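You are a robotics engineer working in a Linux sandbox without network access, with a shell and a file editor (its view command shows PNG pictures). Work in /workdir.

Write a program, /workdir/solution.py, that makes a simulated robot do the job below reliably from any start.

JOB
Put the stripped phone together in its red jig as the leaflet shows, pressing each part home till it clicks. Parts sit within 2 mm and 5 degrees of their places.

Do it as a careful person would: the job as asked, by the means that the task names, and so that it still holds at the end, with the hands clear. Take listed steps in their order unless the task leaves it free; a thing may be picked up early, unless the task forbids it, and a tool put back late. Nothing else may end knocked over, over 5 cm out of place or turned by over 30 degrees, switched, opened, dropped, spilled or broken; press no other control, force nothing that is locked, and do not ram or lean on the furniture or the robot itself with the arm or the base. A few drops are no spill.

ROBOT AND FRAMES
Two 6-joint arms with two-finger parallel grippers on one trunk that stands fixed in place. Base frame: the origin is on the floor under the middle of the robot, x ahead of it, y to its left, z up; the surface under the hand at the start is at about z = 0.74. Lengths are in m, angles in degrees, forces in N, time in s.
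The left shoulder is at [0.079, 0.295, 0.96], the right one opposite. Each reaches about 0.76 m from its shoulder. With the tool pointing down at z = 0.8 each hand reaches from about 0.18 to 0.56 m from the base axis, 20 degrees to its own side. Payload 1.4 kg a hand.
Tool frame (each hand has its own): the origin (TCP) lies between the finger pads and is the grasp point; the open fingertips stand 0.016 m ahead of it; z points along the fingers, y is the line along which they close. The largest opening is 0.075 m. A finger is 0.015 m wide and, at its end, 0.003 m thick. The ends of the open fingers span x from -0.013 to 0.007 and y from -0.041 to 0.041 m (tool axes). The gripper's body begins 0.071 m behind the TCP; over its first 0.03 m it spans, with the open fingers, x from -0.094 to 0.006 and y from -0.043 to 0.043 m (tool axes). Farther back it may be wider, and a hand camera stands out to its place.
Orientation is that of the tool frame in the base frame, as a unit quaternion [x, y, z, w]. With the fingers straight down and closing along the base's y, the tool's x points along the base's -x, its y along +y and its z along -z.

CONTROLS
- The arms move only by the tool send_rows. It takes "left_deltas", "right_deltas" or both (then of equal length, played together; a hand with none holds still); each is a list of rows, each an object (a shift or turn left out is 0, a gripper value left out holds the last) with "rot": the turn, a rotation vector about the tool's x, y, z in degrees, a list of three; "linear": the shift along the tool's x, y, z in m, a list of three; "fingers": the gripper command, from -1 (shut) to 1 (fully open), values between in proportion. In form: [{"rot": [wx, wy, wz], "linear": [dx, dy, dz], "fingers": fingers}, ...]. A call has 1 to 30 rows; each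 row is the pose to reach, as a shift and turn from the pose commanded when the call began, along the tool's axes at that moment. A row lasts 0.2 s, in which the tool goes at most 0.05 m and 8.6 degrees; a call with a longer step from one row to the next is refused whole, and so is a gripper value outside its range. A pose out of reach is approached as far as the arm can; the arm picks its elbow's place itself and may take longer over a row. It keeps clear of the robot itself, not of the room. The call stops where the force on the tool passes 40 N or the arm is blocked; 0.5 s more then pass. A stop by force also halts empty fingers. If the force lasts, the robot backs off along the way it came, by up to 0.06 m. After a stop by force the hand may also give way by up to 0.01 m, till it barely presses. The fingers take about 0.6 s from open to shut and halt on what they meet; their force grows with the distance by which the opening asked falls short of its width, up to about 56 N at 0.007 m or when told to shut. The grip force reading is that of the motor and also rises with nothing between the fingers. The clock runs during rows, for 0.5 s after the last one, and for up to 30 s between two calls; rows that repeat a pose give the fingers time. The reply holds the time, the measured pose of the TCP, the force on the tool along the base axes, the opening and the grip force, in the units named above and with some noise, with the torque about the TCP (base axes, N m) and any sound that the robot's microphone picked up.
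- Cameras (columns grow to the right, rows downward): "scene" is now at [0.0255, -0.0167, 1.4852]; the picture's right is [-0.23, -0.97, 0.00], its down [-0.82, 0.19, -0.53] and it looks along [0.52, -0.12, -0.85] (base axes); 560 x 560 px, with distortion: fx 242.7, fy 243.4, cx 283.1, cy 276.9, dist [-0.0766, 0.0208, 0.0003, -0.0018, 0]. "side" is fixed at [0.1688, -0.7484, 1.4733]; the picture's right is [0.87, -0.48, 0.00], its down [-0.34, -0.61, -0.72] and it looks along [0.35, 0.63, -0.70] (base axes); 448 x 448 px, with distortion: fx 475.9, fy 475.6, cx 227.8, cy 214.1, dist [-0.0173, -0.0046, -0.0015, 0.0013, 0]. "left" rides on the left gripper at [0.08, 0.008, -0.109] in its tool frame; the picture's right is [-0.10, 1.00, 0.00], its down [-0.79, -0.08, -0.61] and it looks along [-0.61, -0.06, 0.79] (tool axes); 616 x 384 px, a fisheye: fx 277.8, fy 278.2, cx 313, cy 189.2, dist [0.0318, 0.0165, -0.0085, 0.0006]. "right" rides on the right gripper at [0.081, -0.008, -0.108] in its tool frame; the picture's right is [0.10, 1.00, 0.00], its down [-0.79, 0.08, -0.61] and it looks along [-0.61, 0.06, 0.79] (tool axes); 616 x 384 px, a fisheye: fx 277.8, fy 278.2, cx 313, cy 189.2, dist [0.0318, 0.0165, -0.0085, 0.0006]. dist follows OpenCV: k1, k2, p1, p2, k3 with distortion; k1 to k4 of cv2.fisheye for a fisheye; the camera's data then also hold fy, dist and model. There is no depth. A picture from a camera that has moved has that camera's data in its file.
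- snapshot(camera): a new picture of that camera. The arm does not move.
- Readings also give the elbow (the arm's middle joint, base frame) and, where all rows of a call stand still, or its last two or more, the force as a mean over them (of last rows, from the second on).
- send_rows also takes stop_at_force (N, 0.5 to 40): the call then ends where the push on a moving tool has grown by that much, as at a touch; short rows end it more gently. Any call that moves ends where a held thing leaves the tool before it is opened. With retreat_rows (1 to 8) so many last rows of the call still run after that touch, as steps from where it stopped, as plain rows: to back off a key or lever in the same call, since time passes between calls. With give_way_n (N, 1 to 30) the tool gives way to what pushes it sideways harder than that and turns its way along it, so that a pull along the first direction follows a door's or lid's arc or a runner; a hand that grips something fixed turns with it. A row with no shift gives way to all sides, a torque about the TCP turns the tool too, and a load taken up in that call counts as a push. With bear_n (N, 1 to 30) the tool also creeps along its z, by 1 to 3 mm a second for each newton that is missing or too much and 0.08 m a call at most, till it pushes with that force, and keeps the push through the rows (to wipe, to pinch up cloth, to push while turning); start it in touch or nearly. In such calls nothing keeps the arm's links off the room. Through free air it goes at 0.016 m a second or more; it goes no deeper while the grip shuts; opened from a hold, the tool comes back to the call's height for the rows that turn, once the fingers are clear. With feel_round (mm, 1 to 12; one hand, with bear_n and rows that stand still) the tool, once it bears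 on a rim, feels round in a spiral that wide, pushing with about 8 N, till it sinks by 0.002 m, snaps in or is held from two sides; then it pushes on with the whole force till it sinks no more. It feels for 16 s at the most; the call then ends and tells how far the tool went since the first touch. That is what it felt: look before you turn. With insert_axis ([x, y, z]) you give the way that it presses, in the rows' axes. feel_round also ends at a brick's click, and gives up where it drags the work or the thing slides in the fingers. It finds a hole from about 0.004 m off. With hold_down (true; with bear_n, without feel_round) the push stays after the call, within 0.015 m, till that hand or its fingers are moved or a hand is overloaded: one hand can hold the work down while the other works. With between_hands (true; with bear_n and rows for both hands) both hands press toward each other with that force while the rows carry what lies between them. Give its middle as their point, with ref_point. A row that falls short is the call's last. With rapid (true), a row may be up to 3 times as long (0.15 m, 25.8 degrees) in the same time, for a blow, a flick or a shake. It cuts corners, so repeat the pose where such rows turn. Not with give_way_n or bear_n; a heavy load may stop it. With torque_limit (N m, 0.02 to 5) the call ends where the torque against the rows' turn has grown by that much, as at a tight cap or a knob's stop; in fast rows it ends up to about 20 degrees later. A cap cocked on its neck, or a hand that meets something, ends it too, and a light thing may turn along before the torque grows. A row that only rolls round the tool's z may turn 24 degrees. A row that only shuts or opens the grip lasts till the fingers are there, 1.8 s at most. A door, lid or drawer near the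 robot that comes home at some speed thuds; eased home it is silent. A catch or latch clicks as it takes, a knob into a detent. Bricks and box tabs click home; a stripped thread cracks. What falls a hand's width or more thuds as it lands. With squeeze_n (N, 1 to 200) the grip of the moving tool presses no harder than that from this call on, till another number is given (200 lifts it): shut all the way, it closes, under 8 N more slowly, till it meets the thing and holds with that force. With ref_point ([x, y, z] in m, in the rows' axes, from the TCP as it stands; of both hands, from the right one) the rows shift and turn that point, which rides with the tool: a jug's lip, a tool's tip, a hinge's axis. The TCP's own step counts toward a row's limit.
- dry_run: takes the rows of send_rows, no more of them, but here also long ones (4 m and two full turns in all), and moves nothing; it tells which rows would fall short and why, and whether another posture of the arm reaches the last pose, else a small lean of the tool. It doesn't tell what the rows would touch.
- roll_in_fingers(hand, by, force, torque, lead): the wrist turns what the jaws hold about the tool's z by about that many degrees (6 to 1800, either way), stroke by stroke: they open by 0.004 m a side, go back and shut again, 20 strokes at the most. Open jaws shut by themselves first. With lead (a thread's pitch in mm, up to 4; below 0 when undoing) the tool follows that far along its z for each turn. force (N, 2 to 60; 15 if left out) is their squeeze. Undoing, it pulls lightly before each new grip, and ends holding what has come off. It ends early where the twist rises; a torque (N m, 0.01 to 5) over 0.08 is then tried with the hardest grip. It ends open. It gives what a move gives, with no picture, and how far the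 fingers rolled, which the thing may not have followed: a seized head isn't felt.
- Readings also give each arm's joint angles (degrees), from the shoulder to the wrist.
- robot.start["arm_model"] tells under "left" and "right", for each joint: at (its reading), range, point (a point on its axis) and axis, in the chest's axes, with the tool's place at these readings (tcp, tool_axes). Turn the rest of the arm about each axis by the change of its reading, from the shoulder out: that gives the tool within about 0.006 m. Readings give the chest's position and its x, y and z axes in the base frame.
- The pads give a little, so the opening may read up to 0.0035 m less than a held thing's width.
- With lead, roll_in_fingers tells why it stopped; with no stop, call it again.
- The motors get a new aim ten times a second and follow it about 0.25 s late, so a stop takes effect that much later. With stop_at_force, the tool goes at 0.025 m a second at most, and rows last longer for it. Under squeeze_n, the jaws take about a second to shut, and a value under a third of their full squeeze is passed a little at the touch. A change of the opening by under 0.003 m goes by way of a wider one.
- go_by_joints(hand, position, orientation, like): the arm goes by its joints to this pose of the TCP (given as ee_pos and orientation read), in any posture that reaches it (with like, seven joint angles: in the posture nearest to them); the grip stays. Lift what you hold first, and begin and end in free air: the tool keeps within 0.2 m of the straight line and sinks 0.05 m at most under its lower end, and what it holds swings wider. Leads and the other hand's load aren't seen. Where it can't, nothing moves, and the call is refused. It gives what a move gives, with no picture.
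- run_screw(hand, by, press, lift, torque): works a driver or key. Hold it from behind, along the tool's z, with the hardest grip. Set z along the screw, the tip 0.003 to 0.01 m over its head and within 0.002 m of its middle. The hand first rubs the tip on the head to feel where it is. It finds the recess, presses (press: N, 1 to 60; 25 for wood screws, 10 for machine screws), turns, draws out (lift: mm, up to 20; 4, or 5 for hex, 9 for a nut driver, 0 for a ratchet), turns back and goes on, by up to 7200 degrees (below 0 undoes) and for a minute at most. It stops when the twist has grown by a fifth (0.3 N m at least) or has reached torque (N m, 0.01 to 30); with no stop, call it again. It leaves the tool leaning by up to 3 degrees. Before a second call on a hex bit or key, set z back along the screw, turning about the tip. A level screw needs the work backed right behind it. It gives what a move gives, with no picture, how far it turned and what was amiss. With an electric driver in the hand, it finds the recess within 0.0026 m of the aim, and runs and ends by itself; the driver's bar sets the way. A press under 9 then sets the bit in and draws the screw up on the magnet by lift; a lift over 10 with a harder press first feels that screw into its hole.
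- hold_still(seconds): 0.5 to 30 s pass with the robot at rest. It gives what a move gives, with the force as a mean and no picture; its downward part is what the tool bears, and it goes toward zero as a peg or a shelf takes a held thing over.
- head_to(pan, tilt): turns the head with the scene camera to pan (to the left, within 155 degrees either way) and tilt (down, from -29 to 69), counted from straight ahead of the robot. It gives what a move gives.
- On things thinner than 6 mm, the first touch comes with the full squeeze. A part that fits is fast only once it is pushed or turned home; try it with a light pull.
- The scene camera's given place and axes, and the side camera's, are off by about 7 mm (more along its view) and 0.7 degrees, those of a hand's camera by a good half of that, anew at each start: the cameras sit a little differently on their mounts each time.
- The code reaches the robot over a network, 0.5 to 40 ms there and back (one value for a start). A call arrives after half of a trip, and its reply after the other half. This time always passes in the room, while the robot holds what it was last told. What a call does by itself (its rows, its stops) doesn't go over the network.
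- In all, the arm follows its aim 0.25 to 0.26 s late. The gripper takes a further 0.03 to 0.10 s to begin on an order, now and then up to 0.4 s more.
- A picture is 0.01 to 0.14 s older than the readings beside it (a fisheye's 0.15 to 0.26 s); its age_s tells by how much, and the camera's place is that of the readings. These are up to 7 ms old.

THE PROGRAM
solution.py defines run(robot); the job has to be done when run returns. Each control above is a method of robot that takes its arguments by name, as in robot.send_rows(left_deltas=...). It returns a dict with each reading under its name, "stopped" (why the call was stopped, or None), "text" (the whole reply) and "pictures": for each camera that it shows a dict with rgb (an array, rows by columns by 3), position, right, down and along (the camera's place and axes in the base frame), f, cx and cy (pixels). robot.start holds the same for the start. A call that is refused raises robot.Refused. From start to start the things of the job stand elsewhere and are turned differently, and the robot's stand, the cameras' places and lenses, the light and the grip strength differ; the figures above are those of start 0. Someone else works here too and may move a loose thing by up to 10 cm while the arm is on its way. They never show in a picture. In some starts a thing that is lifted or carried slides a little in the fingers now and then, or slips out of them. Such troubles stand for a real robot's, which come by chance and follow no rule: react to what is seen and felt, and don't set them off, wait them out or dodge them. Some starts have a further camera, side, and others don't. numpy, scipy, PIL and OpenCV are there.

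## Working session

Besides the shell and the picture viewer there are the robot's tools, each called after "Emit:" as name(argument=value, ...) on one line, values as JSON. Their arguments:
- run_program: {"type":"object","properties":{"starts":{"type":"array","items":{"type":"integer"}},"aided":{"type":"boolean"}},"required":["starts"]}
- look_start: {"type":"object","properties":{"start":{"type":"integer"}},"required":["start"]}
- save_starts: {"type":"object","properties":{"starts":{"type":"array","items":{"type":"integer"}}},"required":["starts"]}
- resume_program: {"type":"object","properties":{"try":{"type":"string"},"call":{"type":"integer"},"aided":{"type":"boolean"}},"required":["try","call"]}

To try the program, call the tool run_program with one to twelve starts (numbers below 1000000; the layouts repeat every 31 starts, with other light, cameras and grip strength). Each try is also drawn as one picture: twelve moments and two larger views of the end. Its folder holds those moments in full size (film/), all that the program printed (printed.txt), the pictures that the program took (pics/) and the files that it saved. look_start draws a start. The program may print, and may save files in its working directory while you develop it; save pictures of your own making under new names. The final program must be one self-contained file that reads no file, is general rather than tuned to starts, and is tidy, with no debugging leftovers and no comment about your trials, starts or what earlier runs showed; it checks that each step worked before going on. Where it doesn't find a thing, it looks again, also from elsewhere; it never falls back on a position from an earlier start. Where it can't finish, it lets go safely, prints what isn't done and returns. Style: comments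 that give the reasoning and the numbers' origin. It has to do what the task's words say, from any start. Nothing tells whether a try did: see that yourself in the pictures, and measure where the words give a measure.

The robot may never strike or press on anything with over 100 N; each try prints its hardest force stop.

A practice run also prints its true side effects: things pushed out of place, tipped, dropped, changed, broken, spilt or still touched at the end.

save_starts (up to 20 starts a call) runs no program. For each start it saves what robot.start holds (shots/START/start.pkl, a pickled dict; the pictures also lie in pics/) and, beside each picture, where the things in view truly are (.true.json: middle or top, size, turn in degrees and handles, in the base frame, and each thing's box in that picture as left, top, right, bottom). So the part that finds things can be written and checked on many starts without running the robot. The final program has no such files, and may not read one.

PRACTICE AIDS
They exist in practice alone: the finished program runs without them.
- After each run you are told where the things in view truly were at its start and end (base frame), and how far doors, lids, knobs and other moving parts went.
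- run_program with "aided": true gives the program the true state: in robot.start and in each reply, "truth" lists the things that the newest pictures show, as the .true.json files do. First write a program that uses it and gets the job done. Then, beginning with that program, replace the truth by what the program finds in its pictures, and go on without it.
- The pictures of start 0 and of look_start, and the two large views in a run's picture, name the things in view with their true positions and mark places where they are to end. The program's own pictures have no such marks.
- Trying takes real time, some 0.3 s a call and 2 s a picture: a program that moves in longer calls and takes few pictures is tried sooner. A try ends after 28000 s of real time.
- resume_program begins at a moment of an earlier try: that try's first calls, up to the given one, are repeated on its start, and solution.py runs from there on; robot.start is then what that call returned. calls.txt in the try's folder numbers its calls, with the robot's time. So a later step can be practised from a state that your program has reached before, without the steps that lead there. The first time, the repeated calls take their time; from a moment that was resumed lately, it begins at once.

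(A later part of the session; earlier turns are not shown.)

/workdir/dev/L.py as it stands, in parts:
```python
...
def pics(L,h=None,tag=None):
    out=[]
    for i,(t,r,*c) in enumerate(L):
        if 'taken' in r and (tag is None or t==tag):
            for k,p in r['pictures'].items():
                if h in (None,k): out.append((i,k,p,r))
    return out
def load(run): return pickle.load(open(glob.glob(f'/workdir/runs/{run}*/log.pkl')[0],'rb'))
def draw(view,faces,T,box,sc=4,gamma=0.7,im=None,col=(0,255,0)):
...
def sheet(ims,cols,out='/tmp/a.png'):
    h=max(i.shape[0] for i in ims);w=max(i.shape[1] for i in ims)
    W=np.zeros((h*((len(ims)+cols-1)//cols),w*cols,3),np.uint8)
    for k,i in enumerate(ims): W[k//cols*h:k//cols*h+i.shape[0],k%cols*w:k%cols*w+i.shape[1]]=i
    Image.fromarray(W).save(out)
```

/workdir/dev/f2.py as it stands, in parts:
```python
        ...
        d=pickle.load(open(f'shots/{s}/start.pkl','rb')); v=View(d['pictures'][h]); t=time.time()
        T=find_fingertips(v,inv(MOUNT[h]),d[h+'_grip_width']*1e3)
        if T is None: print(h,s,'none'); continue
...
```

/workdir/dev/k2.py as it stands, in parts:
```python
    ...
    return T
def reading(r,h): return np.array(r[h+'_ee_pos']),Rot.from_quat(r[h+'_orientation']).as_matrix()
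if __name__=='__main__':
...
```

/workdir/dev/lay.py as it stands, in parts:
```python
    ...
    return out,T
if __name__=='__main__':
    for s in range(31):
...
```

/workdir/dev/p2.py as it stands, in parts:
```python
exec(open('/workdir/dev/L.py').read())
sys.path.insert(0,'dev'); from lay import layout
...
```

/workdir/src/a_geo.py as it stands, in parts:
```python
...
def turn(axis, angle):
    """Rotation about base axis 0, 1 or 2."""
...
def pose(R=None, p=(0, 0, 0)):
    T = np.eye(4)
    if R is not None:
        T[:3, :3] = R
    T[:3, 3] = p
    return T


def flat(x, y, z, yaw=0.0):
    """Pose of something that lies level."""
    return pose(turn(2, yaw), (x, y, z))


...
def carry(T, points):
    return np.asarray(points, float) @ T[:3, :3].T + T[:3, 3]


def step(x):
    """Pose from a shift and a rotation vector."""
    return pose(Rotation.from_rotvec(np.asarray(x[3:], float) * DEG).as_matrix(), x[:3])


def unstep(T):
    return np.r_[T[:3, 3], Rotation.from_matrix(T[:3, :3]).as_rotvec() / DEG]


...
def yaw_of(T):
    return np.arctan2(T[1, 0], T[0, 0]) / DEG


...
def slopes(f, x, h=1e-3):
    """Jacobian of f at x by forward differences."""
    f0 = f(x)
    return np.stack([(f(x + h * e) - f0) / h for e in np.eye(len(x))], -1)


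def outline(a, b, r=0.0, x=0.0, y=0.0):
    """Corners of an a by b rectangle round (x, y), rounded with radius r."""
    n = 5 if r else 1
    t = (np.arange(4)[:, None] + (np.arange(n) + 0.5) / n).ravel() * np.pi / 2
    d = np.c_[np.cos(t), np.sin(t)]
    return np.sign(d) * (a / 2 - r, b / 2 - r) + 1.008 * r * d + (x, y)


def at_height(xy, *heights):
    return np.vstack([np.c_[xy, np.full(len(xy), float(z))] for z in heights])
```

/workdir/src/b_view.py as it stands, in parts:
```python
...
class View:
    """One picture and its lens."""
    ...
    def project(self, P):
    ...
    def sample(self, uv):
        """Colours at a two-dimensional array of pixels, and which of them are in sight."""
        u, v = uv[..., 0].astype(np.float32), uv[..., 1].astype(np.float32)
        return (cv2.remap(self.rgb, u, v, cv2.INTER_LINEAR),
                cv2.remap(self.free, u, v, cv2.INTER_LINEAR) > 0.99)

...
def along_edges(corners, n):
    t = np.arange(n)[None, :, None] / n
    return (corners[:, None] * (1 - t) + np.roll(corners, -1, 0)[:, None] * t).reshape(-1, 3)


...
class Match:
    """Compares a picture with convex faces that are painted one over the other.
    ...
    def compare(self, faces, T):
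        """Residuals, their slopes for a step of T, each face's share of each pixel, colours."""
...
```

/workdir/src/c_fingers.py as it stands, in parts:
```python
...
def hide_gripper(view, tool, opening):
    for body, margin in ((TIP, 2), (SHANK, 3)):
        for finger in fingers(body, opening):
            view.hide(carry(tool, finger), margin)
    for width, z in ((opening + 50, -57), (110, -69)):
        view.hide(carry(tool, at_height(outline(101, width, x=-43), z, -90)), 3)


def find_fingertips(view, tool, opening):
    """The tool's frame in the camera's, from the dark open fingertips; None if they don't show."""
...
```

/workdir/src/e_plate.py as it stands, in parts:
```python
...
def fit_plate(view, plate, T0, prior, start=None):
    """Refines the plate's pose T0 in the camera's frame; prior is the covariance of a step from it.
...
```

View /tmp/a.png

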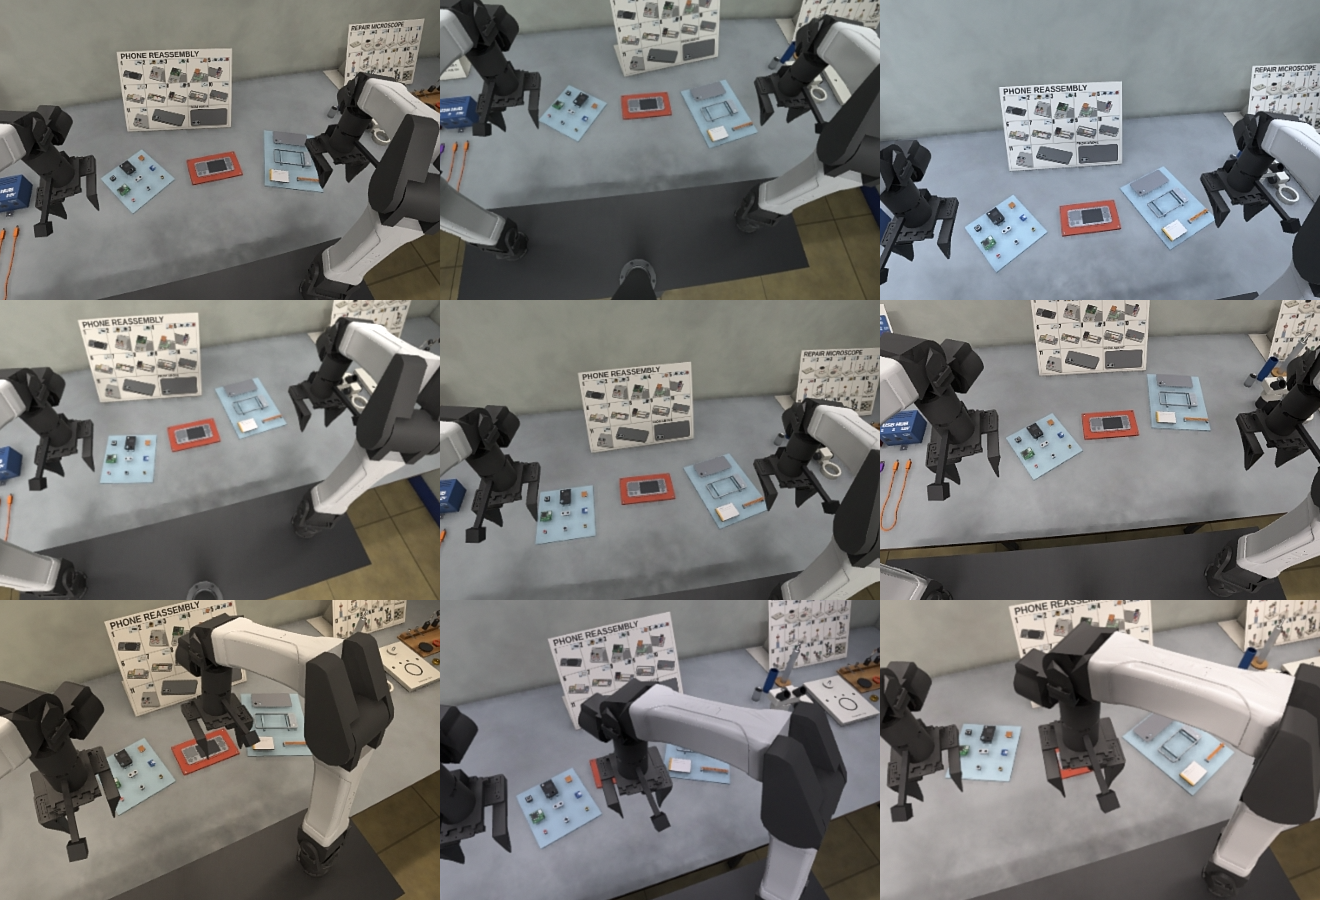

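```bash
cd /workdir; cat > src/f_arm.py <<'EOF'
# ---------------------------------------------------------------- the arm's build

# From robot.start["arm_model"]. Joints: swing, shoulder, elbow, wrist pitch, wrist side, roll.
FOOT = {"left": np.array([60.0, 300.0, 960.0]), "right": np.array([60.0, -300.0, 960.0])}
SHOULDER_OUT, UPPER, FORE, WRIST, ELBOW_BEND = 20.0, 264.0, 252.24, 74.0, 13.76
WRIST_TO_TCP = np.array([44.0, 0.0, 166.3])


def forward(hand, q):
    swing = turn(2, q[0])
    slants = np.array([q[1], q[1] + q[2] - ELBOW_BEND, q[1] + q[2] + q[3]]) * DEG
    links = np.array([UPPER, FORE, WRIST])
    wrist = FOOT[hand] + swing @ (SHOULDER_OUT + links @ np.sin(slants), 0, links @ np.cos(slants))
    R = swing @ turn(1, q[1] + q[2] + q[3]) @ turn(0, q[4]) @ turn(2, q[5])
    return pose(R, wrist + R @ WRIST_TO_TCP)


def inverse(hand, T):
    """Joint angles for a pose of the tool; where it is too far, the elbow comes out under 13.76."""
    wrist = T[:3, 3] - T[:3, :3] @ WRIST_TO_TCP - FOOT[hand]
    swing = np.arctan2(wrist[1], wrist[0]) / DEG
    R = turn(2, -swing) @ T[:3, :3]
    side = np.arcsin(-R[1, 2]) / DEG
    pitch = np.arctan2(R[0, 2], R[2, 2]) / DEG % 360
    roll = yaw_of((turn(1, pitch) @ turn(0, side)).T @ R)
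    out = np.hypot(*wrist[:2]) - SHOULDER_OUT - WRIST * np.sin(pitch * DEG)
    up = wrist[2] - WRIST * np.cos(pitch * DEG)
    c = (out ** 2 + up ** 2 - UPPER ** 2 - FORE ** 2) / (2 * UPPER * FORE)
    bend = np.arccos(np.clip(c, -1, 1))
    shoulder = (np.arctan2(out, up) - np.arctan2(FORE * np.sin(bend), UPPER + FORE * np.cos(bend))) / DEG
    elbow = bend / DEG + ELBOW_BEND - 100 * max(c - 1, 0)
    return np.array([swing, shoulder, elbow, pitch - shoulder - elbow, side, roll])


def lever_arms(hand, q):
    """How far the hand lies out from the shoulder, elbow and wrist, each as a share of its most."""
    fore = FORE * np.sin((q[1] + q[2] - ELBOW_BEND) * DEG)
    hand_out = 130 * np.sin((q[1] + q[2] + q[3]) * DEG)
    return np.array([(UPPER * np.sin(q[1] * DEG) + fore + hand_out) / 500,
                     (fore + hand_out) / 300, hand_out / 130])


class Reckoning:
    """Kalman filter for where the hands truly are, given their readings, and where the plates lie.

    For each arm it holds the zero errors of the joints, their sag under the hand's weight, an
    error of the tool's frame, and a part that is forgotten as the arm moves on (play in the gears
    and all that isn't modelled).
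    """
    PLAY = np.array([0.15, 0.12, 0.12, 0.2, 0.25, 0.3])

    def __init__(self):
        arm = np.r_[[2.0] * 6, [1.0] * 3, [1.0] * 3, [0.5] * 3, self.PLAY]
        self.x = np.zeros(2 * len(arm))
        self.P = np.diag(np.tile(arm, 2) ** 2)
        self.slot = {"left": np.arange(len(arm)), "right": len(arm) + np.arange(len(arm))}
        self.last = {}

    def put(self, name, T, spread):
        """Starts a plate anew at pose T, uncertain by so many mm and degrees."""
        if name not in self.slot:
            self.slot[name] = len(self.x) + np.arange(3)
            self.x, self.P = np.pad(self.x, (0, 3)), np.pad(self.P, (0, 3))
        i = self.slot[name]
        self.x[i] = T[0, 3], T[1, 3], yaw_of(T)
        self.P[i, :] = self.P[:, i] = 0
        self.P[i, i] = np.square([spread[0], spread[0], spread[1]])

    def place(self, name, x=None):
        px, py, yaw = (self.x if x is None else x)[self.slot[name]]
        return flat(px, py, TABLE, yaw)

    def kept(self, hand, q):
        return np.exp(-norm(q - self.last.get(hand, q)) / 40)

    def tool(self, hand, q, x=None):
        e = (self.x if x is None else x)[self.slot[hand]]
        sag = np.r_[0, e[6:9] * lever_arms(hand, q), 0, 0]
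        return forward(hand, q + e[:6] + sag + self.kept(hand, q) * e[15:]) @ step(e[9:15])

    def joints(self, hand, T):
        """The readings with which the tool truly is at T."""
        q = aim = inverse(hand, T)
        for _ in range(5):
            q = q + aim - inverse(hand, self.tool(hand, q))
        return q

    def move_on(self, hand, q):
        i, kept = self.slot[hand][15:], self.kept(hand, q)
        self.x[i] *= kept
        self.P[i, :] *= kept
        self.P[:, i] *= kept
        self.P[i, i] += (1.1 - kept ** 2) * self.PLAY ** 2
        self.last[hand] = q

    def expect(self, hand, name):
        """The plate's pose in the tool's frame, and the slopes of a step from it."""
        def seen(x):
            return inv(self.tool(hand, self.last[hand], x)) @ self.place(name, x)
        T = seen(self.x)
        return T, slopes(lambda x: unstep(inv(T) @ seen(x)), self.x)

    def learn(self, hand, name, seen, covariance):
        """Takes in a fit that had this filter's expectation as its prior."""
        _, H = self.expect(hand, name)
        prior = H @ self.P @ H.T
        gain = self.P @ H.T @ np.linalg.inv(prior)
        for _ in range(4):
            now = inv(self.tool(hand, self.last[hand])) @ self.place(name)
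            self.x = self.x + gain @ unstep(inv(now) @ seen)
        self.P = self.P - gain @ (prior - covariance) @ gain.T
        self.P = (self.P + self.P.T) / 2


EOF
cat > dev/p3.py <<'EOF'
exec(open('/workdir/dev/L.py').read())
from types import SimpleNamespace as NS
MOUNT={'left':step([80.4,7.7,-109.3,-28.45,-31.35,91.74]),'right':step([80.2,-8.0,-109.8,-30.57,-27.74,81.11])}
PL={'jig':NS(size=(180,105.4,8),foot=0,tint=np.array([1,-1,0.]),fall=0.8,lighter=0.66),
    'small':NS(size=(184,190,1),foot=1,tint=np.array([-1,0,1.]),fall=0.147,lighter=1.22),
    'large':NS(size=(204,262,1),foot=1,tint=np.array([-1,0,1.]),fall=0.147,lighter=1.22)}
def reading(r,h): return pose(Rotation.from_quat(r[h+'_orientation']).as_matrix(),1e3*np.array(r[h+'_ee_pos']))
def track(run,places,tags=None,verbose=True):
    L=load(run); K=Reckoning(); out=[]
    for n,T in places.items(): K.put(n,T,(1,.5))
    st=L[0][1]; TC={h:find_fingertips(View(st['pictures'][h]),inv(MOUNT[h]),1e3*st[h+'_grip_width']) for h in MOUNT}
    for i,h,p,r in pics(L):
        if h not in MOUNT or (tags and L[i][0] not in tags): continue
        t0=time.time(); v=View(p); hide_gripper(v,TC[h],1e3*r[h+'_grip_width'])
        R=reading(r,h); R[:3,:3]=v.told[:3,:3]@MOUNT[h][:3,:3].T
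        q=inverse(h,R); K.move_on(h,q)
        before=K.tool(h,q)
        n=min(places,key=lambda n:norm(K.place(n)[:3,3]-before[:3,3]))
        T,H=K.expect(h,n); S=H@K.P@H.T
        f=fit_plate(v,PL[n],TC[h]@T,S)
        if f is None:
            best=None
            for dx in (-16,0,16):
                for dy in (-16,0,16):
                    g=fit_plate(v,PL[n],TC[h]@T,S,TC[h]@T@flat(dx,dy,0))
                    if g and (best is None or g[2]>best[2]): best=g
            f=best
        if f is None: print(i,h,n,'FAIL'); continue
        K.learn(h,n,inv(TC[h])@f[0],f[1])
        tip=pose(p=(0,0,16)); d=unstep(inv(T)@tip)[:3]; d2=unstep(inv(f[0])@TC[h]@tip)[:3]
        if verbose: print(i,h,n,f[2],f[3],'%.2f'%f[4],'tip innov',d2-d,'rot',unstep(inv(T)@inv(TC[h])@f[0])[3:],'sd',np.sqrt(np.diag(f[1])),'%.2fs'%(time.time()-t0))
        out.append((n,h,v,f[0],TC[h]))
    if verbose:
        for h in MOUNT: print(h,K.x[K.slot[h]])
    return out
if __name__=='__main__':
    o=track('008',{'small':flat(460,102,740,-60),'large':flat(412,-392,740,-81)})
    o+=track('005',{'jig':flat(478,-140,740,-90)},['jig'])
    pickle.dump([(n,h,v.__dict__,T,tc) for n,h,v,T,tc in o],open('/tmp/views.pkl','wb'))
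EOF
python3 dev/p3.py
```

```text
4 left small 132 151 0.08 tip innov [ 2.51 -0.61 -2.29] rot [-1.01  0.78  2.13] sd [0.5  0.06 0.19 0.19 0.6  0.08] 0.12s
6 left small 121 136 0.09 tip innov [-0.26 -1.53  0.14] rot [-0.06  0.8   0.35] sd [0.24 0.25 0.1  0.1  0.27 0.07] 0.11s
8 left small 121 132 0.07 tip innov [-1.02  0.25 -0.24] rot [-0.04  0.06  0.01] sd [0.11 0.2  0.14 0.1  0.13 0.08] 0.08s
10 left small 180 188 0.07 tip innov [0.02 1.15 0.35] rot [-0.05  0.12 -0.16] sd [0.06 0.07 0.11 0.08 0.09 0.05] 0.08s
12 left small 151 157 0.07 tip innov [-0.86 -0.02  0.1 ] rot [ 0.06 -0.01  0.  ] sd [0.1  0.28 0.11 0.09 0.12 0.05] 0.08s
14 left small 125 127 0.06 tip innov [ 0.11 -1.55 -0.52] rot [ 0.12 -0.04  0.16] sd [0.14 0.13 0.12 0.1  0.12 0.08] 0.10s
16 left small 146 151 0.07 tip innov [ 1.17  0.29 -1.81] rot [-0.8   0.04 -0.42] sd [0.1  0.22 0.08 0.22 0.07 0.07] 0.09s
18 left small 141 154 0.08 tip innov [ 0.5  -2.03  0.67] rot [-0.48  0.07  0.31] sd [0.23 0.08 0.13 0.1  0.07 0.05] 0.09s
20 left small 172 178 0.17 tip innov [ 0.31 -2.86 -0.3 ] rot [-0.09  0.07  0.4 ] sd [0.1  0.09 0.13 0.11 0.1  0.07] 0.10s
22 left small 119 133 0.07 tip innov [-1.25  0.35 -0.69] rot [-0.05 -0.2  -0.16] sd [0.15 0.12 0.18 0.11 0.1  0.08] 0.10s
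24 left small 154 158 0.09 tip innov [ 0.37 -2.09  0.4 ] rot [-0.25  0.15 -0.04] sd [0.1  0.1  0.09 0.08 0.11 0.06] 0.09s
26 left small 130 133 0.06 tip innov [-0.26  0.8  -0.13] rot [-0.09 -0.03  0.03] sd [0.12 0.14 0.12 0.1  0.1  0.08] 0.08s
28 left small 129 133 0.08 tip innov [-0.79  0.16 -0.13] rot [ 0.05 -0.08 -0.02] sd [0.11 0.13 0.17 0.13 0.09 0.07] 0.08s
30 left small 153 160 0.08 tip innov [ 1.5  -1.02  0.29] rot [0.11 0.12 0.24] sd [0.07 0.07 0.13 0.11 0.1  0.07] 0.11s
32 left small 114 120 0.07 tip innov [ 0.7  -0.1   0.75] rot [-0.03  0.14  0.08] sd [0.08 0.08 0.2  0.15 0.13 0.06] 0.10s
35 left small 150 192 0.09 tip innov [1.91 0.96 0.17] rot [0.14 0.13 0.33] sd [0.06 0.08 0.14 0.08 0.08 0.06] 0.12s
37 left small 151 184 0.10 tip innov [ 0.67 -1.83  1.65] rot [-0.03 -0.04  0.16] sd [0.07 0.07 0.1  0.07 0.06 0.07] 0.12s
39 left small 174 217 0.15 tip innov [ 1.6  -0.01  0.36] rot [-0.17 -0.03 -0.02] sd [0.14 0.05 0.13 0.07 0.06 0.05] 0.10s
41 left small 133 151 0.12 tip innov [-0.61  0.55  0.23] rot [-0.1   0.06 -0.21] sd [0.18 0.13 0.1  0.09 0.06 0.1 ] 0.08s
45 right large 122 150 0.07 tip innov [ 2.55  0.39 -1.37] rot [-0.9  -0.03 -0.48] sd [1.22 0.07 0.81 0.1  1.26 0.04] 0.09s
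47 right large 150 175 0.09 tip innov [-2.51  2.16 -1.13] rot [-0.01  0.6  -0.53] sd [0.17 0.06 0.33 0.12 0.27 0.05] 0.12s
49 right large 98 138 0.08 tip innov [0.78 0.52 0.8 ] rot [-0.13  0.19  0.05] sd [0.28 0.84 0.1  0.11 0.25 0.07] 0.13s
51 right large 97 131 0.05 tip innov [-0.36 -0.72 -0.4 ] rot [ 0.18 -0.06 -0.  ] sd [0.32 0.99 0.13 0.1  0.29 0.07] 0.13s
53 right large 97 99 0.06 tip innov [0.62 0.4  0.04] rot [-0.1   0.09 -0.04] sd [0.28 0.93 0.17 0.11 0.26 0.08] 0.13s
55 right large 98 102 0.06 tip innov [-1.62  0.23 -0.27] rot [ 0.01 -0.23 -0.29] sd [0.21 1.   0.2  0.11 0.23 0.1 ] 0.13s
57 right large 103 179 0.08 tip innov [ 1.33 -0.56  0.59] rot [-0.21  0.25  0.18] sd [0.1  0.14 0.24 0.24 0.27 0.06] 0.13s
59 right large 103 146 0.08 tip innov [-0.53  0.56  0.18] rot [-0.09 -0.09 -0.09] sd [0.19 0.17 0.64 0.14 0.27 0.09] 0.09s
61 right large 120 171 0.08 tip innov [-1.86  0.68  0.46] rot [ 0.1   0.14 -0.19] sd [0.13 0.2  0.11 0.1  0.07 0.06] 0.09s
63 right large 99 147 0.08 tip innov [ 0.97 -0.47 -0.29] rot [0.04 0.12 0.12] sd [0.14 0.27 0.22 0.1  0.12 0.09] 0.08s
65 right large 129 171 0.09 tip innov [-2.15 -0.37 -0.6 ] rot [ 0.06 -0.26 -0.3 ] sd [0.33 0.12 0.17 0.09 0.15 0.07] 0.10s
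67 right large 121 149 0.08 tip innov [ 1.42  0.03 -0.09] rot [0.01 0.15 0.1 ] sd [0.41 0.25 0.62 0.1  0.18 0.08] 0.08s
69 right large 144 169 0.09 tip innov [-1.44 -1.11 -1.36] rot [-0.13 -0.43 -0.62] sd [0.29 0.14 0.22 0.09 0.16 0.07] 0.09s
71 right large 140 148 0.10 tip innov [ 0.34 -0.14  1.27] rot [-0.12 -0.05  0.44] sd [0.15 0.16 0.24 0.09 0.15 0.08] 0.09s
73 right large 113 161 0.07 tip innov [ 1.97 -0.3  -0.41] rot [-0.07 -0.07  0.13] sd [0.16 0.19 0.09 0.09 0.07 0.06] 0.11s
75 right large 99 150 0.08 tip innov [-0.99  0.66 -0.25] rot [-0.07 -0.11 -0.22] sd [0.16 0.24 0.21 0.09 0.11 0.08] 0.09s
77 right large 140 210 0.09 tip innov [-0.18 -0.29 -0.21] rot [ 0.1  -0.06 -0.1 ] sd [0.09 0.07 0.12 0.07 0.08 0.05] 0.09s
79 right large 111 148 0.09 tip innov [-0.    0.16 -0.33] rot [-0.03 -0.02  0.05] sd [0.17 0.13 0.32 0.09 0.12 0.07] 0.09s
82 right large 106 197 0.07 tip innov [-0.18  0.87 -0.34] rot [0.02 0.01 0.04] sd [0.26 0.17 0.09 0.06 0.14 0.07] 0.09s
84 right large 117 174 0.08 tip innov [1.67 1.23 1.46] rot [-0.27  0.25  0.2 ] sd [0.25 0.54 0.06 0.06 0.14 0.06] 0.10s
86 right large 94 145 0.11 tip innov [ 0.9  -2.14  0.25] rot [ 0.2  -0.09  0.14] sd [0.21 0.27 0.09 0.07 0.09 0.09] 0.10s
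left [-0.5  -0.43  0.25 -2.77  0.08  2.18 -0.38  1.45  0.31 -0.73  0.07  1.85 -0.1   0.17  0.08 -0.08 -0.1  -0.02 -0.02 -0.16 -0.1 ]
right [ 0.18 -0.39  0.48 -1.9   0.29 -0.23 -0.32  1.27  0.16 -0.78 -0.23  0.63 -0.04  0.07  0.03 -0.2  -0.17 -0.01  0.12  0.06  0.01]
40 right jig 88 89 0.07 tip innov [ 9.33  1.25 -0.18] rot [2.22 1.76 1.03] sd [0.39 0.08 0.16 0.31 0.35 0.13] 0.07s
42 right jig 58 84 0.03 tip innov [-0.16 -0.9  -1.19] rot [ 0.2   0.26 -0.09] sd [1.23 0.1  0.23 0.34 0.22 0.1 ] 0.07s
44 right jig 83 85 0.04 tip innov [ 4.35  0.58 -2.54] rot [0.42 0.43 0.16] sd [0.15 0.11 0.2  0.26 0.22 0.11] 0.07s
46 right jig 117 120 0.10 tip innov [-5.37  1.95  1.58] rot [-0.55 -0.   -0.71] sd [0.21 0.08 0.13 0.23 0.19 0.09] 0.08s
48 right jig 115 122 0.05 tip innov [-1.85 -0.42 -0.31] rot [0.1  0.34 0.08] sd [0.23 0.09 0.1  0.14 0.27 0.08] 0.08s
50 right jig 129 132 0.08 tip innov [-3.41  0.65  1.07] rot [-0.07  0.49  0.05] sd [0.09 0.08 0.14 0.12 0.14 0.08] 0.10s
52 right jig 110 113 0.12 tip innov [-1.83 -2.41 -0.98] rot [ 0.29  0.63 -0.06] sd [0.17 0.08 0.12 0.19 0.16 0.07] 0.09s
54 right jig 85 87 0.10 tip innov [-1.64 -3.94 -0.9 ] rot [ 0.23  0.07 -0.42] sd [0.23 0.08 0.14 0.23 0.19 0.11] 0.09s
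56 right jig 75 75 0.09 tip innov [-2.17 -0.41 -0.36] rot [-0.02 -0.1   0.25] sd [0.1  0.14 0.23 0.22 0.2  0.12] 0.09s
left [0. 0. 0. 0. 0. 0. 0. 0. 0. 0. 0. 0. 0. 0. 0. 0. 0. 0. 0. 0. 0.]
right [-0.4   1.91 -2.31  4.29  0.89  0.42  0.36 -1.28 -0.12 -0.46  0.2  -0.69 -0.1  -0.01 -0.01  0.37  0.06  0.1   0.11 -0.15  0.3 ]
```

```bash
cd /workdir; cat > dev/p4.py <<'EOF'
exec(open('/workdir/dev/L.py').read())
def views():
    out=[]
    for n,h,d,T,tc in pickle.load(open('/tmp/views.pkl','rb')):
        v=View.__new__(View); v.__dict__=d; out.append((n,h,v,T,tc))
    return out
def top(V,name,x,y,z,hx,hy,res,grid=5,gamma=.8,sc=1):
    S=[];W=[]
    for n,h,v,T,tc in V:
        if n!=name: continue
        X,Y=np.meshgrid(np.arange(-hx,hx+1e-6,res),np.arange(hy,-hy-1e-6,-res))
        P=carry(T,np.dstack([X+x,Y+y,0*X+z])); uv=v.project(P).astype(np.float32)
        c=cv2.remap(v.rgb,uv[...,0],uv[...,1],cv2.INTER_CUBIC); f=v.sample(uv)[1]
        d=norm(P,axis=-1); cs=abs(P@T[:3,2])/d
        S.append(c);W.append(f*(cs**2/d*150)**6)
    S=np.array(S);W=np.array(W)[...,None]+1e-12
    a=(S*W).sum(0)/W.sum(0); raw=a.copy()
    a=a+1.2*(a-cv2.GaussianBlur(a,(0,0),0.6/res))
    a=(255*(a.clip(0,255)/255)**gamma).astype(np.uint8)
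    for g in np.arange(-100,101,grid):
        L=8 if g else 16
        if abs(g)<=hx: k=int(round((g+hx)/res)); a[:L,k]=a[-L:,k]=(255,0,255)
        if abs(g)<=hy: k=int(round((hy-g)/res)); a[k,:L]=a[k,-L:]=(255,0,255)
    return a,raw
if __name__=='__main__':
    V=views()
    ims=[top(V,'small',x,y,13+z,12.5,12.5,1/14)[0] for x,y,z in [(0,-62,5),(62,-62,5),(-62,-62,3),(62,-8,3),(-62,56,4),(62,56,2)]]
    sheet(ims,3,'/tmp/a.png')
    ims=[top(V,'small',-62,-8,16,22,22,1/12)[0],top(V,'small',0,54,19,22,32,1/12)[0],top(V,'small',0,-8,15,20,12,1/12)[0]]
    sheet(ims,3,'/tmp/b.png')
    ims=[top(V,'large',0,-92,16.5,100,30,1/7,10)[0],top(V,'large',0,-4,20,75,36,1/7,10)[0],top(V,'large',0,92,15,75,36,1/7,10)[0]]
    sheet(ims,1,'/tmp/c.png')
EOF
rm -f /tmp/[abc].png; python3 dev/p4.py
```

```text
(no output)
```

View /tmp/a.png

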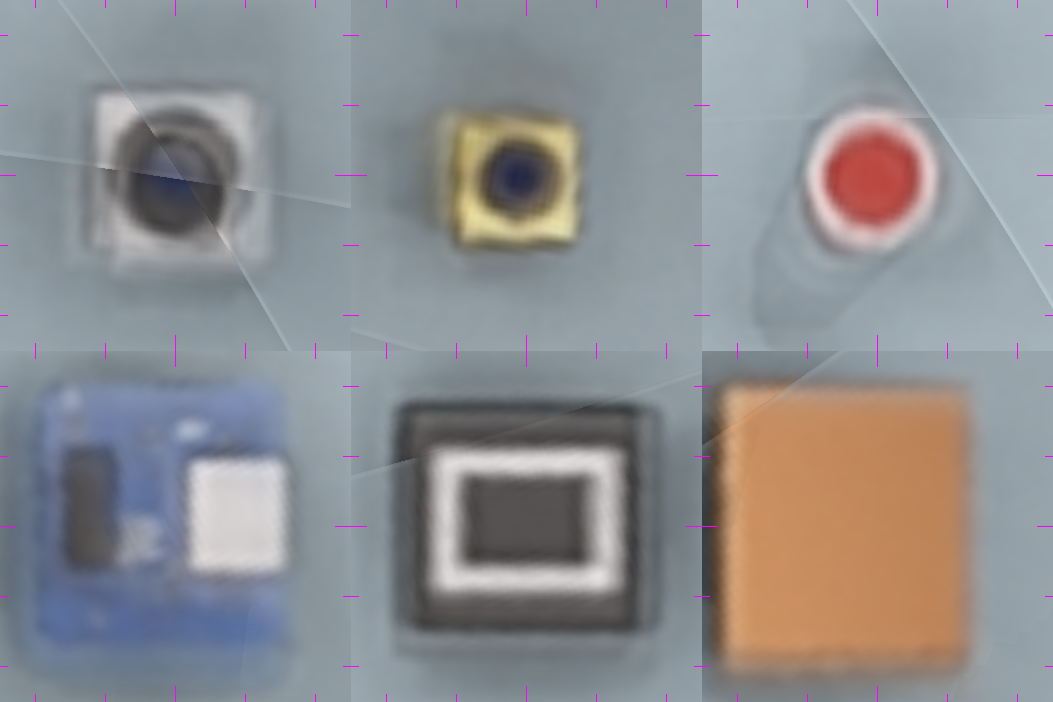

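View /tmp/b.png

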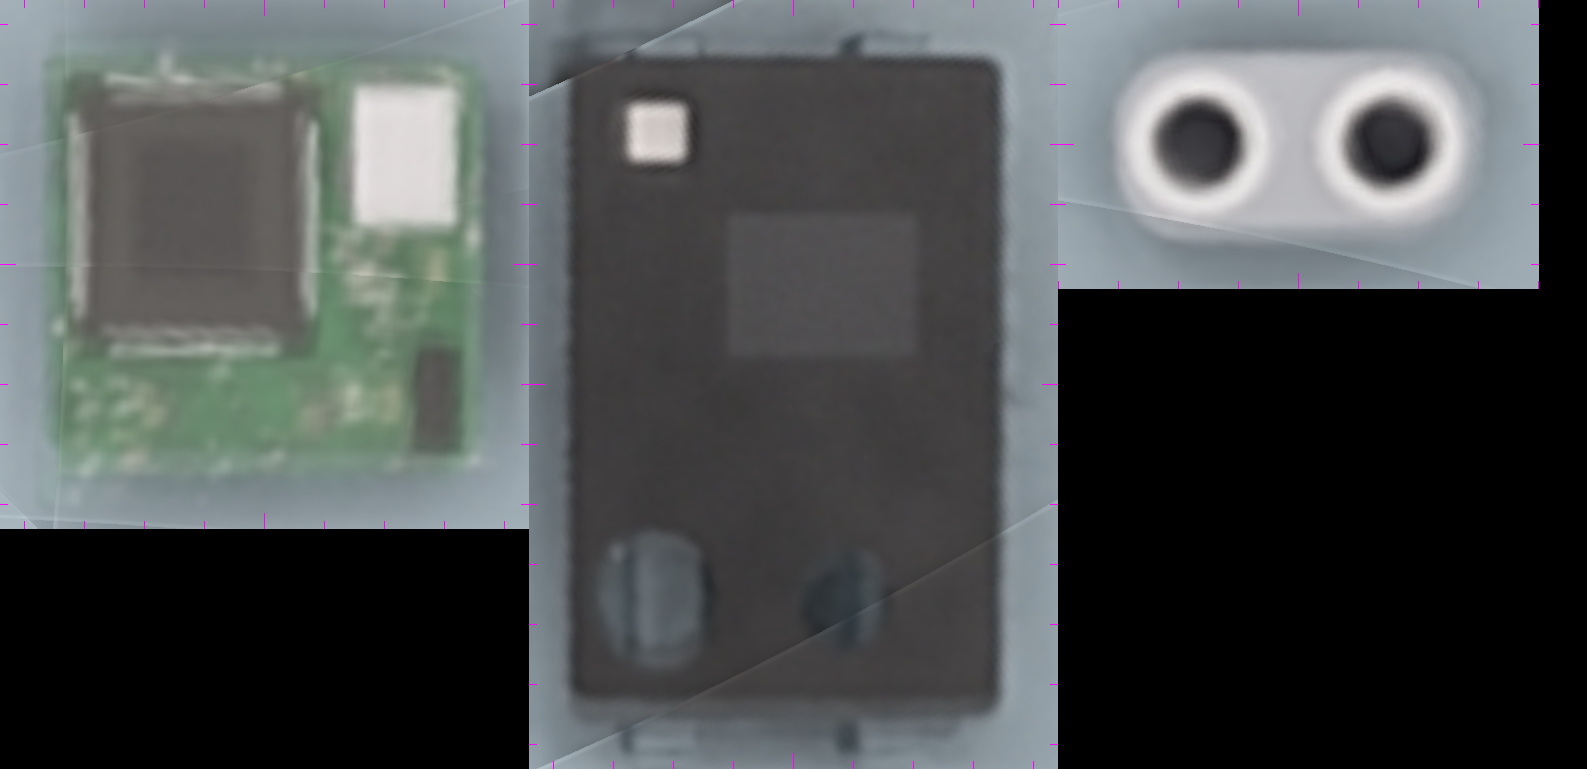

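View /tmp/c.png

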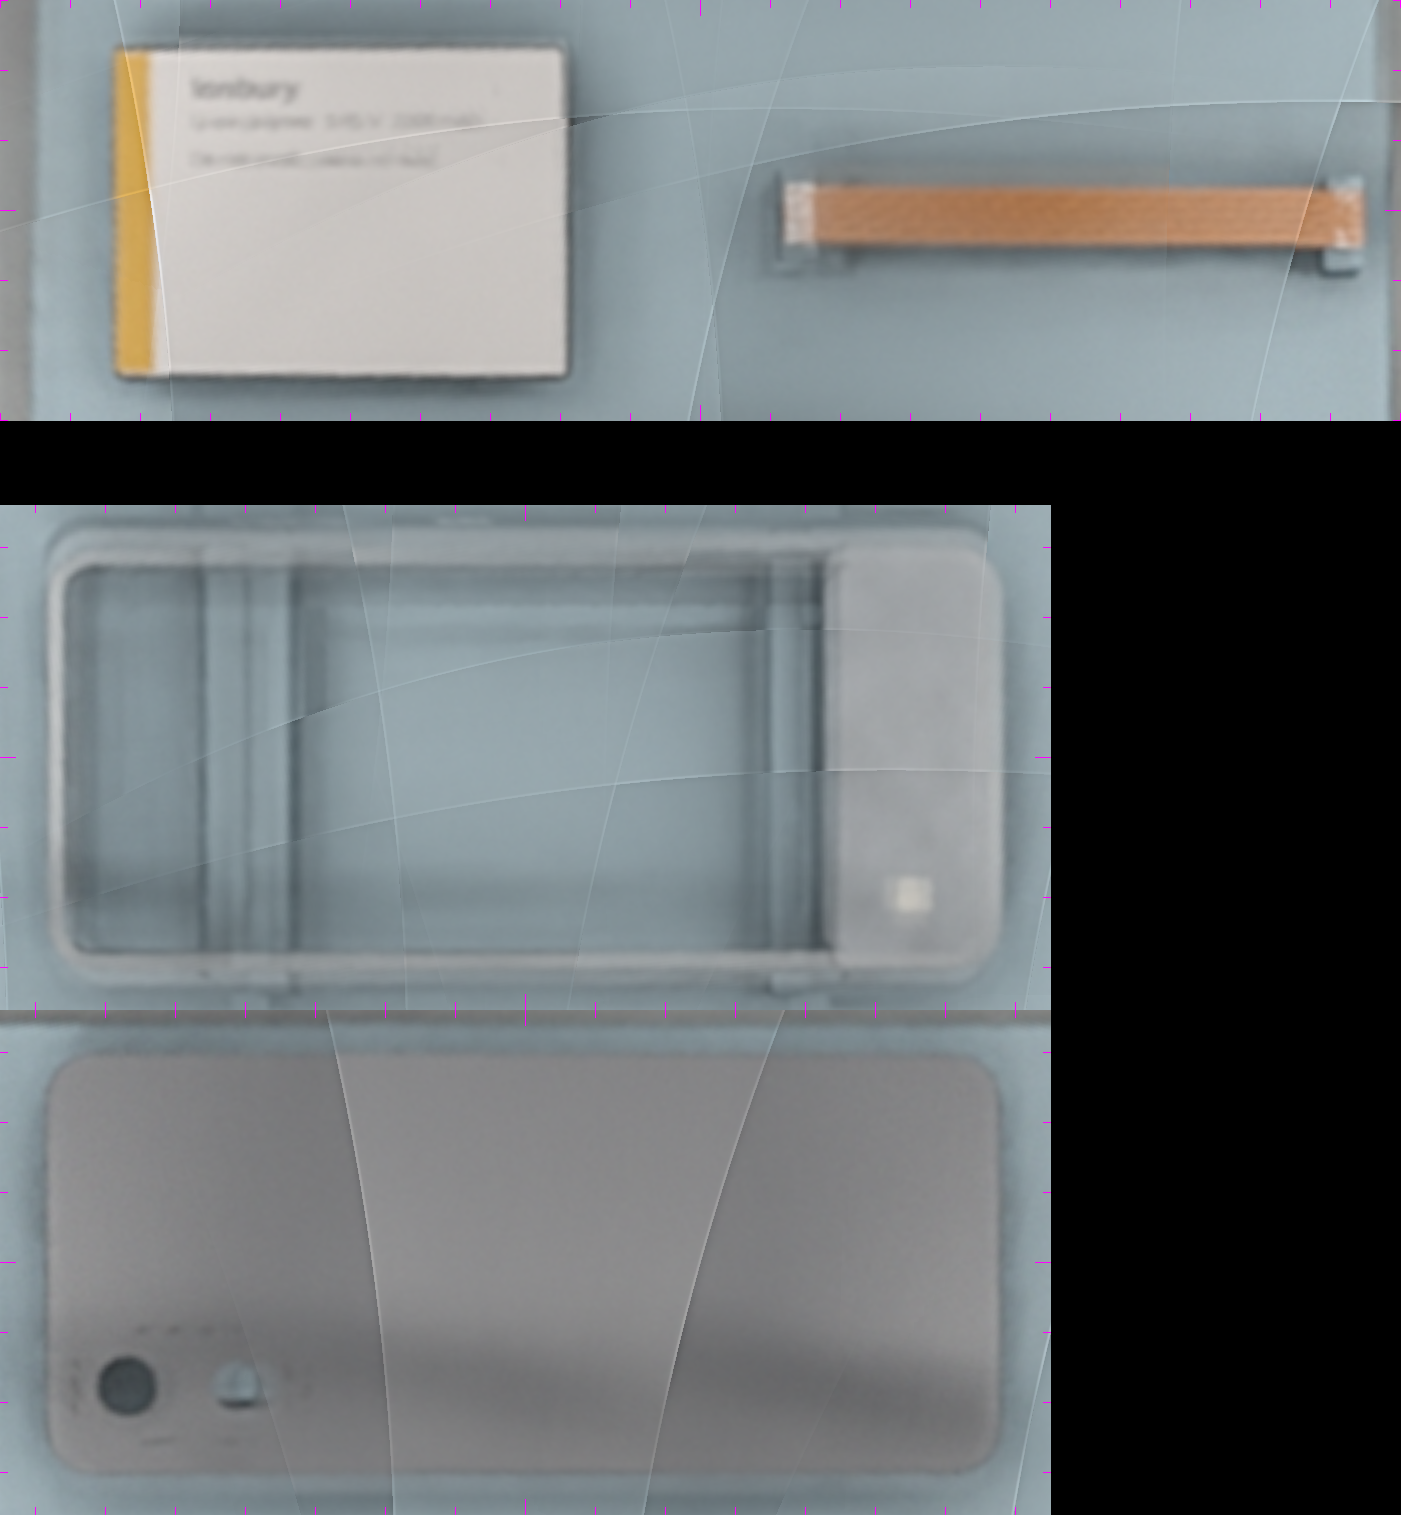

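```bash
cd /workdir; cat > dev/p5.py <<'EOF'
exec(open('/workdir/dev/p4.py').read().split("if __name__")[0])
# a, b, r, x, y, z0, z1 ; kind: 'o' round
M={
'main camera':('small',0,-62,[[12,12,0,0,0,0,3.6],[9,9,4.5,0,0,3.6,5]]),
'macro camera':('small',62,-62,[[9,9,0,0,0,0,3.6],[6.4,6.4,3.2,0,0,3.6,5]]),
'motor':('small',-62,-62,[[10,10,5,0,0,0,3],[7.2,7.2,3.6,0,0,3,3]]),
'charging board':('small',62,-8,[[18,19,0,0,0,0,1.6],[3.6,9,0,-5.5,0,1.6,2.6],[7,8.5,0,5.5,0,1.6,3.2]]),
'speaker':('small',-62,56,[[18,17,0,0,0,0,4],[14,10.4,0,0,0,4,4],[9,6.4,0,0,0,4,4]]),
'shield':('small',62,56,[[18,20,0,0,0,0,2]]),
'main board':('small',-62,-8,[[36,34,0,0,0,0,1.6],[20,22.5,0,-5.8,4,1.6,1.6],[8.6,12,0,11.8,9,1.6,3],[4,9,0,14.5,-11.5,1.6,2.6]]),
'cover':('small',0,54,[[37,55,2,0,0,0,6],[5,5,0,-11.4,21,6,6],[16,12,0,2.5,8,6,6],[10.5,10.5,5.25,-11.4,-18,6,6],[7.5,7.5,3.75,4.5,-18,6,6]]),
'bezel':('small',0,-8,[[30,15,7,0,0,0,1.6],[12,12,6,-8,0,2,2],[12,12,6,8,0,2,2],[7.4,7.4,3.7,-8,0,2,2],[7.4,7.4,3.7,8,0,2,2]]),
'battery':('large',-52,-92,[[66,48,1,0,0,0,4],[5,47,0,-30,0,4,4]]),
'flex':('large',54,-92,[[83,9,0,0,0,2,2],[4.5,9,0,-39,0,2,2],[4.5,9,0,39,0,2,2]]),
'frame':('large',0,-4,[[136,62,8,0,0,0,7],[109.5,58,5,-11.2,0,7,7],[5,5,0,55,-19.5,7,7]]),
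'panel':('large',0,92,[[136,62,8,0,0,0,1.6],[8.5,8.5,4.25,-56.5,-17.8,1.6,1.6],[6.4,6.4,3.2,-41,-17.8,1.6,1.6]]),
}
def mk(B,B0):
    F=[]
    for (a,b,r,x,y,z0,z1),o in zip(B,B0):
        if o[2] and o[2]*2==o[0]==o[1]: b=a; r=a/2
        if o[2]==0: r=0
        ol=outline(a,b,min(max(r,0.01*(o[2]>0)),a/2,b/2),x,y)
        if o[5]!=o[6]: F.append(at_height(ol,o[5] if o[5]==0 else B[0][6],z1))
        F.append(at_height(ol,z1))
    return F
def bundle(name,V,iters=5):
    rest,px,py,B0=M[name]; B0=np.array(B0,float); B=B0.copy()
    free=[(i,j) for i in range(len(B)) for j in range(7) if j!=5 and not(j==2 and (B0[i,2]==0 or B0[i,2]*2==B0[i,0])) and not (j==1 and B0[i,2]*2==B0[i,0]) and not (i==0 and j in(3,4))]
    U=[]
    for n,h,v,T,tc in V:
        if n!=rest: continue
        T=T@flat(px,py,13)
        pts=carry(T,at_height(outline(B0[0,0]*.8,B0[0,1]*.8),2)); f=v.sample(v.project(along_edges(pts,6))[None])[1].mean()
        if f>0.6 and norm(T[:3,3])<215: U.append([v,T,np.zeros(6)])
    off=np.zeros(6); sp=np.array([.25,.25,.2,.15,.15,.15])
    for it in range(iters):
        n=len(free)+6; H=np.zeros((n,n)); g=np.zeros(n); keep=[]; cost=0
        for u in U:
            v,T,d=u; TT=T@step(off+d); F=mk(B,B0); bl=1.4 if it<1 else 0.95; m=Match(v,F,TT,bl,2*bl+1.5)
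            r,J,sh,col=m.compare(F,TT); w=(24*(np.square(r).sum((1,2))/(3*m.use.sum(1)+1)+4))[:,None,None]**-.5
            cols=[]
            for i,j in free:
                B2=B.copy();B2[i,j]+=.03; cols.append(((r-m.compare(mk(B2,B0),TT)[0])*w).ravel()/.03)
            J=(J*w[...,None]).reshape(-1,6); A=np.c_[np.array(cols).T,J]; cost+=np.square(r).sum()/m.use.sum()/3/len(U); r=(r*w).ravel()
            D=np.linalg.inv(J.T@J+np.diag(sp**-2.)); C=A.T@J; e=J.T@r-d/sp**2
            H+=A.T@A-C@D@C.T; g+=A.T@r-C@D@e; keep.append((D,C,e))
        pw=np.r_[np.full(len(free),1/.7**2),1,1,1e4,100,100,.3]; cur=np.r_[[B[k]-B0[k] for k in free],off]
        x=np.linalg.solve(H+np.diag(pw),g-pw*cur)
        for k,dx in zip(free,x): B[k]+=dx
        off+=x[-6:]
        for u,(D,C,e) in zip(U,keep): u[2]=u[2]+D@(e-C.T@x)
    print(name,len(U),'rms',round(cost**.5,1),'off',off,'view sd',np.std([u[2] for u in U],0)); print(np.round(B,2).tolist(),flush=True)
    ims=[]
    for v,T,d in sorted(U,key=lambda u:norm(u[1][:3,3]))[:6:2]:
        TT=T@step(off+d); uv=v.project(carry(TT,np.vstack(mk(B,B0)))); c=((uv.min(0)+uv.max(0))/2).astype(int); hw=int(np.ptp(uv,axis=0).max()/2+6)
        x0,y0=max(c[0]-hw,0),max(c[1]-hw,0)
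        ims.append(cv2.resize(draw(v,mk(B,B0),TT,(x0,y0,x0+2*hw,y0+2*hw),max(2,250//(2*hw)+1)),(250,250),interpolation=cv2.INTER_AREA))
    return ims
if __name__=='__main__':
    V=views(); ims=[]
    for name in list(M)[:9]: ims+=bundle(name,V)
    sheet(ims,6)
EOF
rm -f /tmp/a.png; time python3 dev/p5.py
```

```text
main camera 12 rms 11.1 off [ 0.05  0.15 -0.    0.04  0.02  0.09] view sd [0.43 0.28 0.11 0.02 0.03 0.02]
[[11.09, 11.11, 0.0, 0.0, 0.0, 0.0, 1.61], [9.22, 9.0, 4.5, 0.05, 0.08, 3.6, 2.93]]
macro camera 11 rms 15.3 off [-0.85 -0.11 -0.    0.03  0.03  0.54] view sd [0.27 0.55 0.11 0.01 0.01 0.01]
[[8.34, 8.15, 0.0, 0.0, 0.0, 0.0, 3.0], [5.73, 6.4, 3.2, 0.16, 0.15, 3.6, 4.64]]
motor 12 rms 12.3 off [ 0.02  0.29 -0.   -0.01  0.01 -0.23] view sd [0.28 0.31 0.1  0.01 0.01 0.  ]
[[9.33, 10.0, 5.0, 0.0, 0.0, 0.0, 0.71], [7.29, 7.2, 3.6, 0.12, -0.09, 3.0, 0.6]]
charging board 10 rms 11.4 off [-1.1  -0.06 -0.    0.    0.04 -0.18] view sd [0.46 0.55 0.16 0.02 0.03 0.02]
[[17.86, 18.72, 0.0, 0.0, 0.0, 0.0, 0.88], [3.31, 8.59, 0.0, -5.36, 0.47, 1.6, 3.07], [5.74, 7.47, 0.0, 5.23, 0.03, 1.6, 2.78]]
speaker 13 rms 13.8 off [ 0.01 -0.6  -0.01  0.05  0.02 -0.02] view sd [0.34 0.81 0.27 0.08 0.05 0.05]
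[[17.28, 16.44, 0.0, 0.0, 0.0, 0.0, 3.16], [12.76, 9.81, 0.0, -0.06, 0.1, 4.0, 3.66], [9.81, 6.85, 0.0, -0.06, 0.08, 4.0, 3.83]]
shield 8 rms 10.3 off [-0.99 -0.75 -0.    0.03  0.05  0.02] view sd [0.33 0.64 0.24 0.02 0.03 0.03]
[[17.27, 19.69, 0.0, 0.0, 0.0, 0.0, 0.5]]
main board 13 rms 12.1 off [ 0.01 -0.15 -0.01  0.01  0.12 -0.07] view sd [0.45 0.8  0.42 0.08 0.07 0.11]
[[35.39, 33.38, 0.0, 0.0, 0.0, 0.0, 0.79], [19.08, 20.93, 0.0, -5.34, 3.47, 1.6, 1.86], [8.34, 11.22, 0.0, 11.45, 8.99, 1.6, 1.98], [3.49, 8.6, 0.0, 14.37, -10.87, 1.6, 3.06]]
cover 12 rms 7.4 off [ 0.2  -0.1  -0.    0.19  0.04  0.12] view sd [0.26 0.38 0.33 0.26 0.18 0.11]
[[36.61, 55.07, 2.53, 0.0, 0.0, 0.0, 3.13], [4.66, 4.6, 0.0, -11.09, 21.01, 6.0, 3.44], [16.15, 12.02, 0.0, 2.86, 8.02, 6.0, 3.46], [9.31, 10.5, 5.25, -11.42, -17.78, 6.0, 3.34], [6.72, 7.5, 3.75, 4.33, -17.45, 6.0, 4.07]]
bezel 17 rms 6.5 off [-0.38 -0.3  -0.01 -0.11  0.12  0.03] view sd [0.54 0.66 0.37 0.06 0.08 0.1 ]
[[29.44, 14.44, 5.95, 0.0, 0.0, 0.0, 0.61], [11.57, 12.0, 6.0, -7.76, 0.03, 2.0, 0.77], [11.64, 12.0, 6.0, 8.14, 0.02, 2.0, 0.54], [7.44, 7.4, 3.7, -7.75, 0.06, 2.0, 0.73], [7.4, 7.4, 3.7, 8.11, 0.03, 2.0, 0.71]]
real	3m5.583s
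user	3m35.589s
sys	0m0.423s
```

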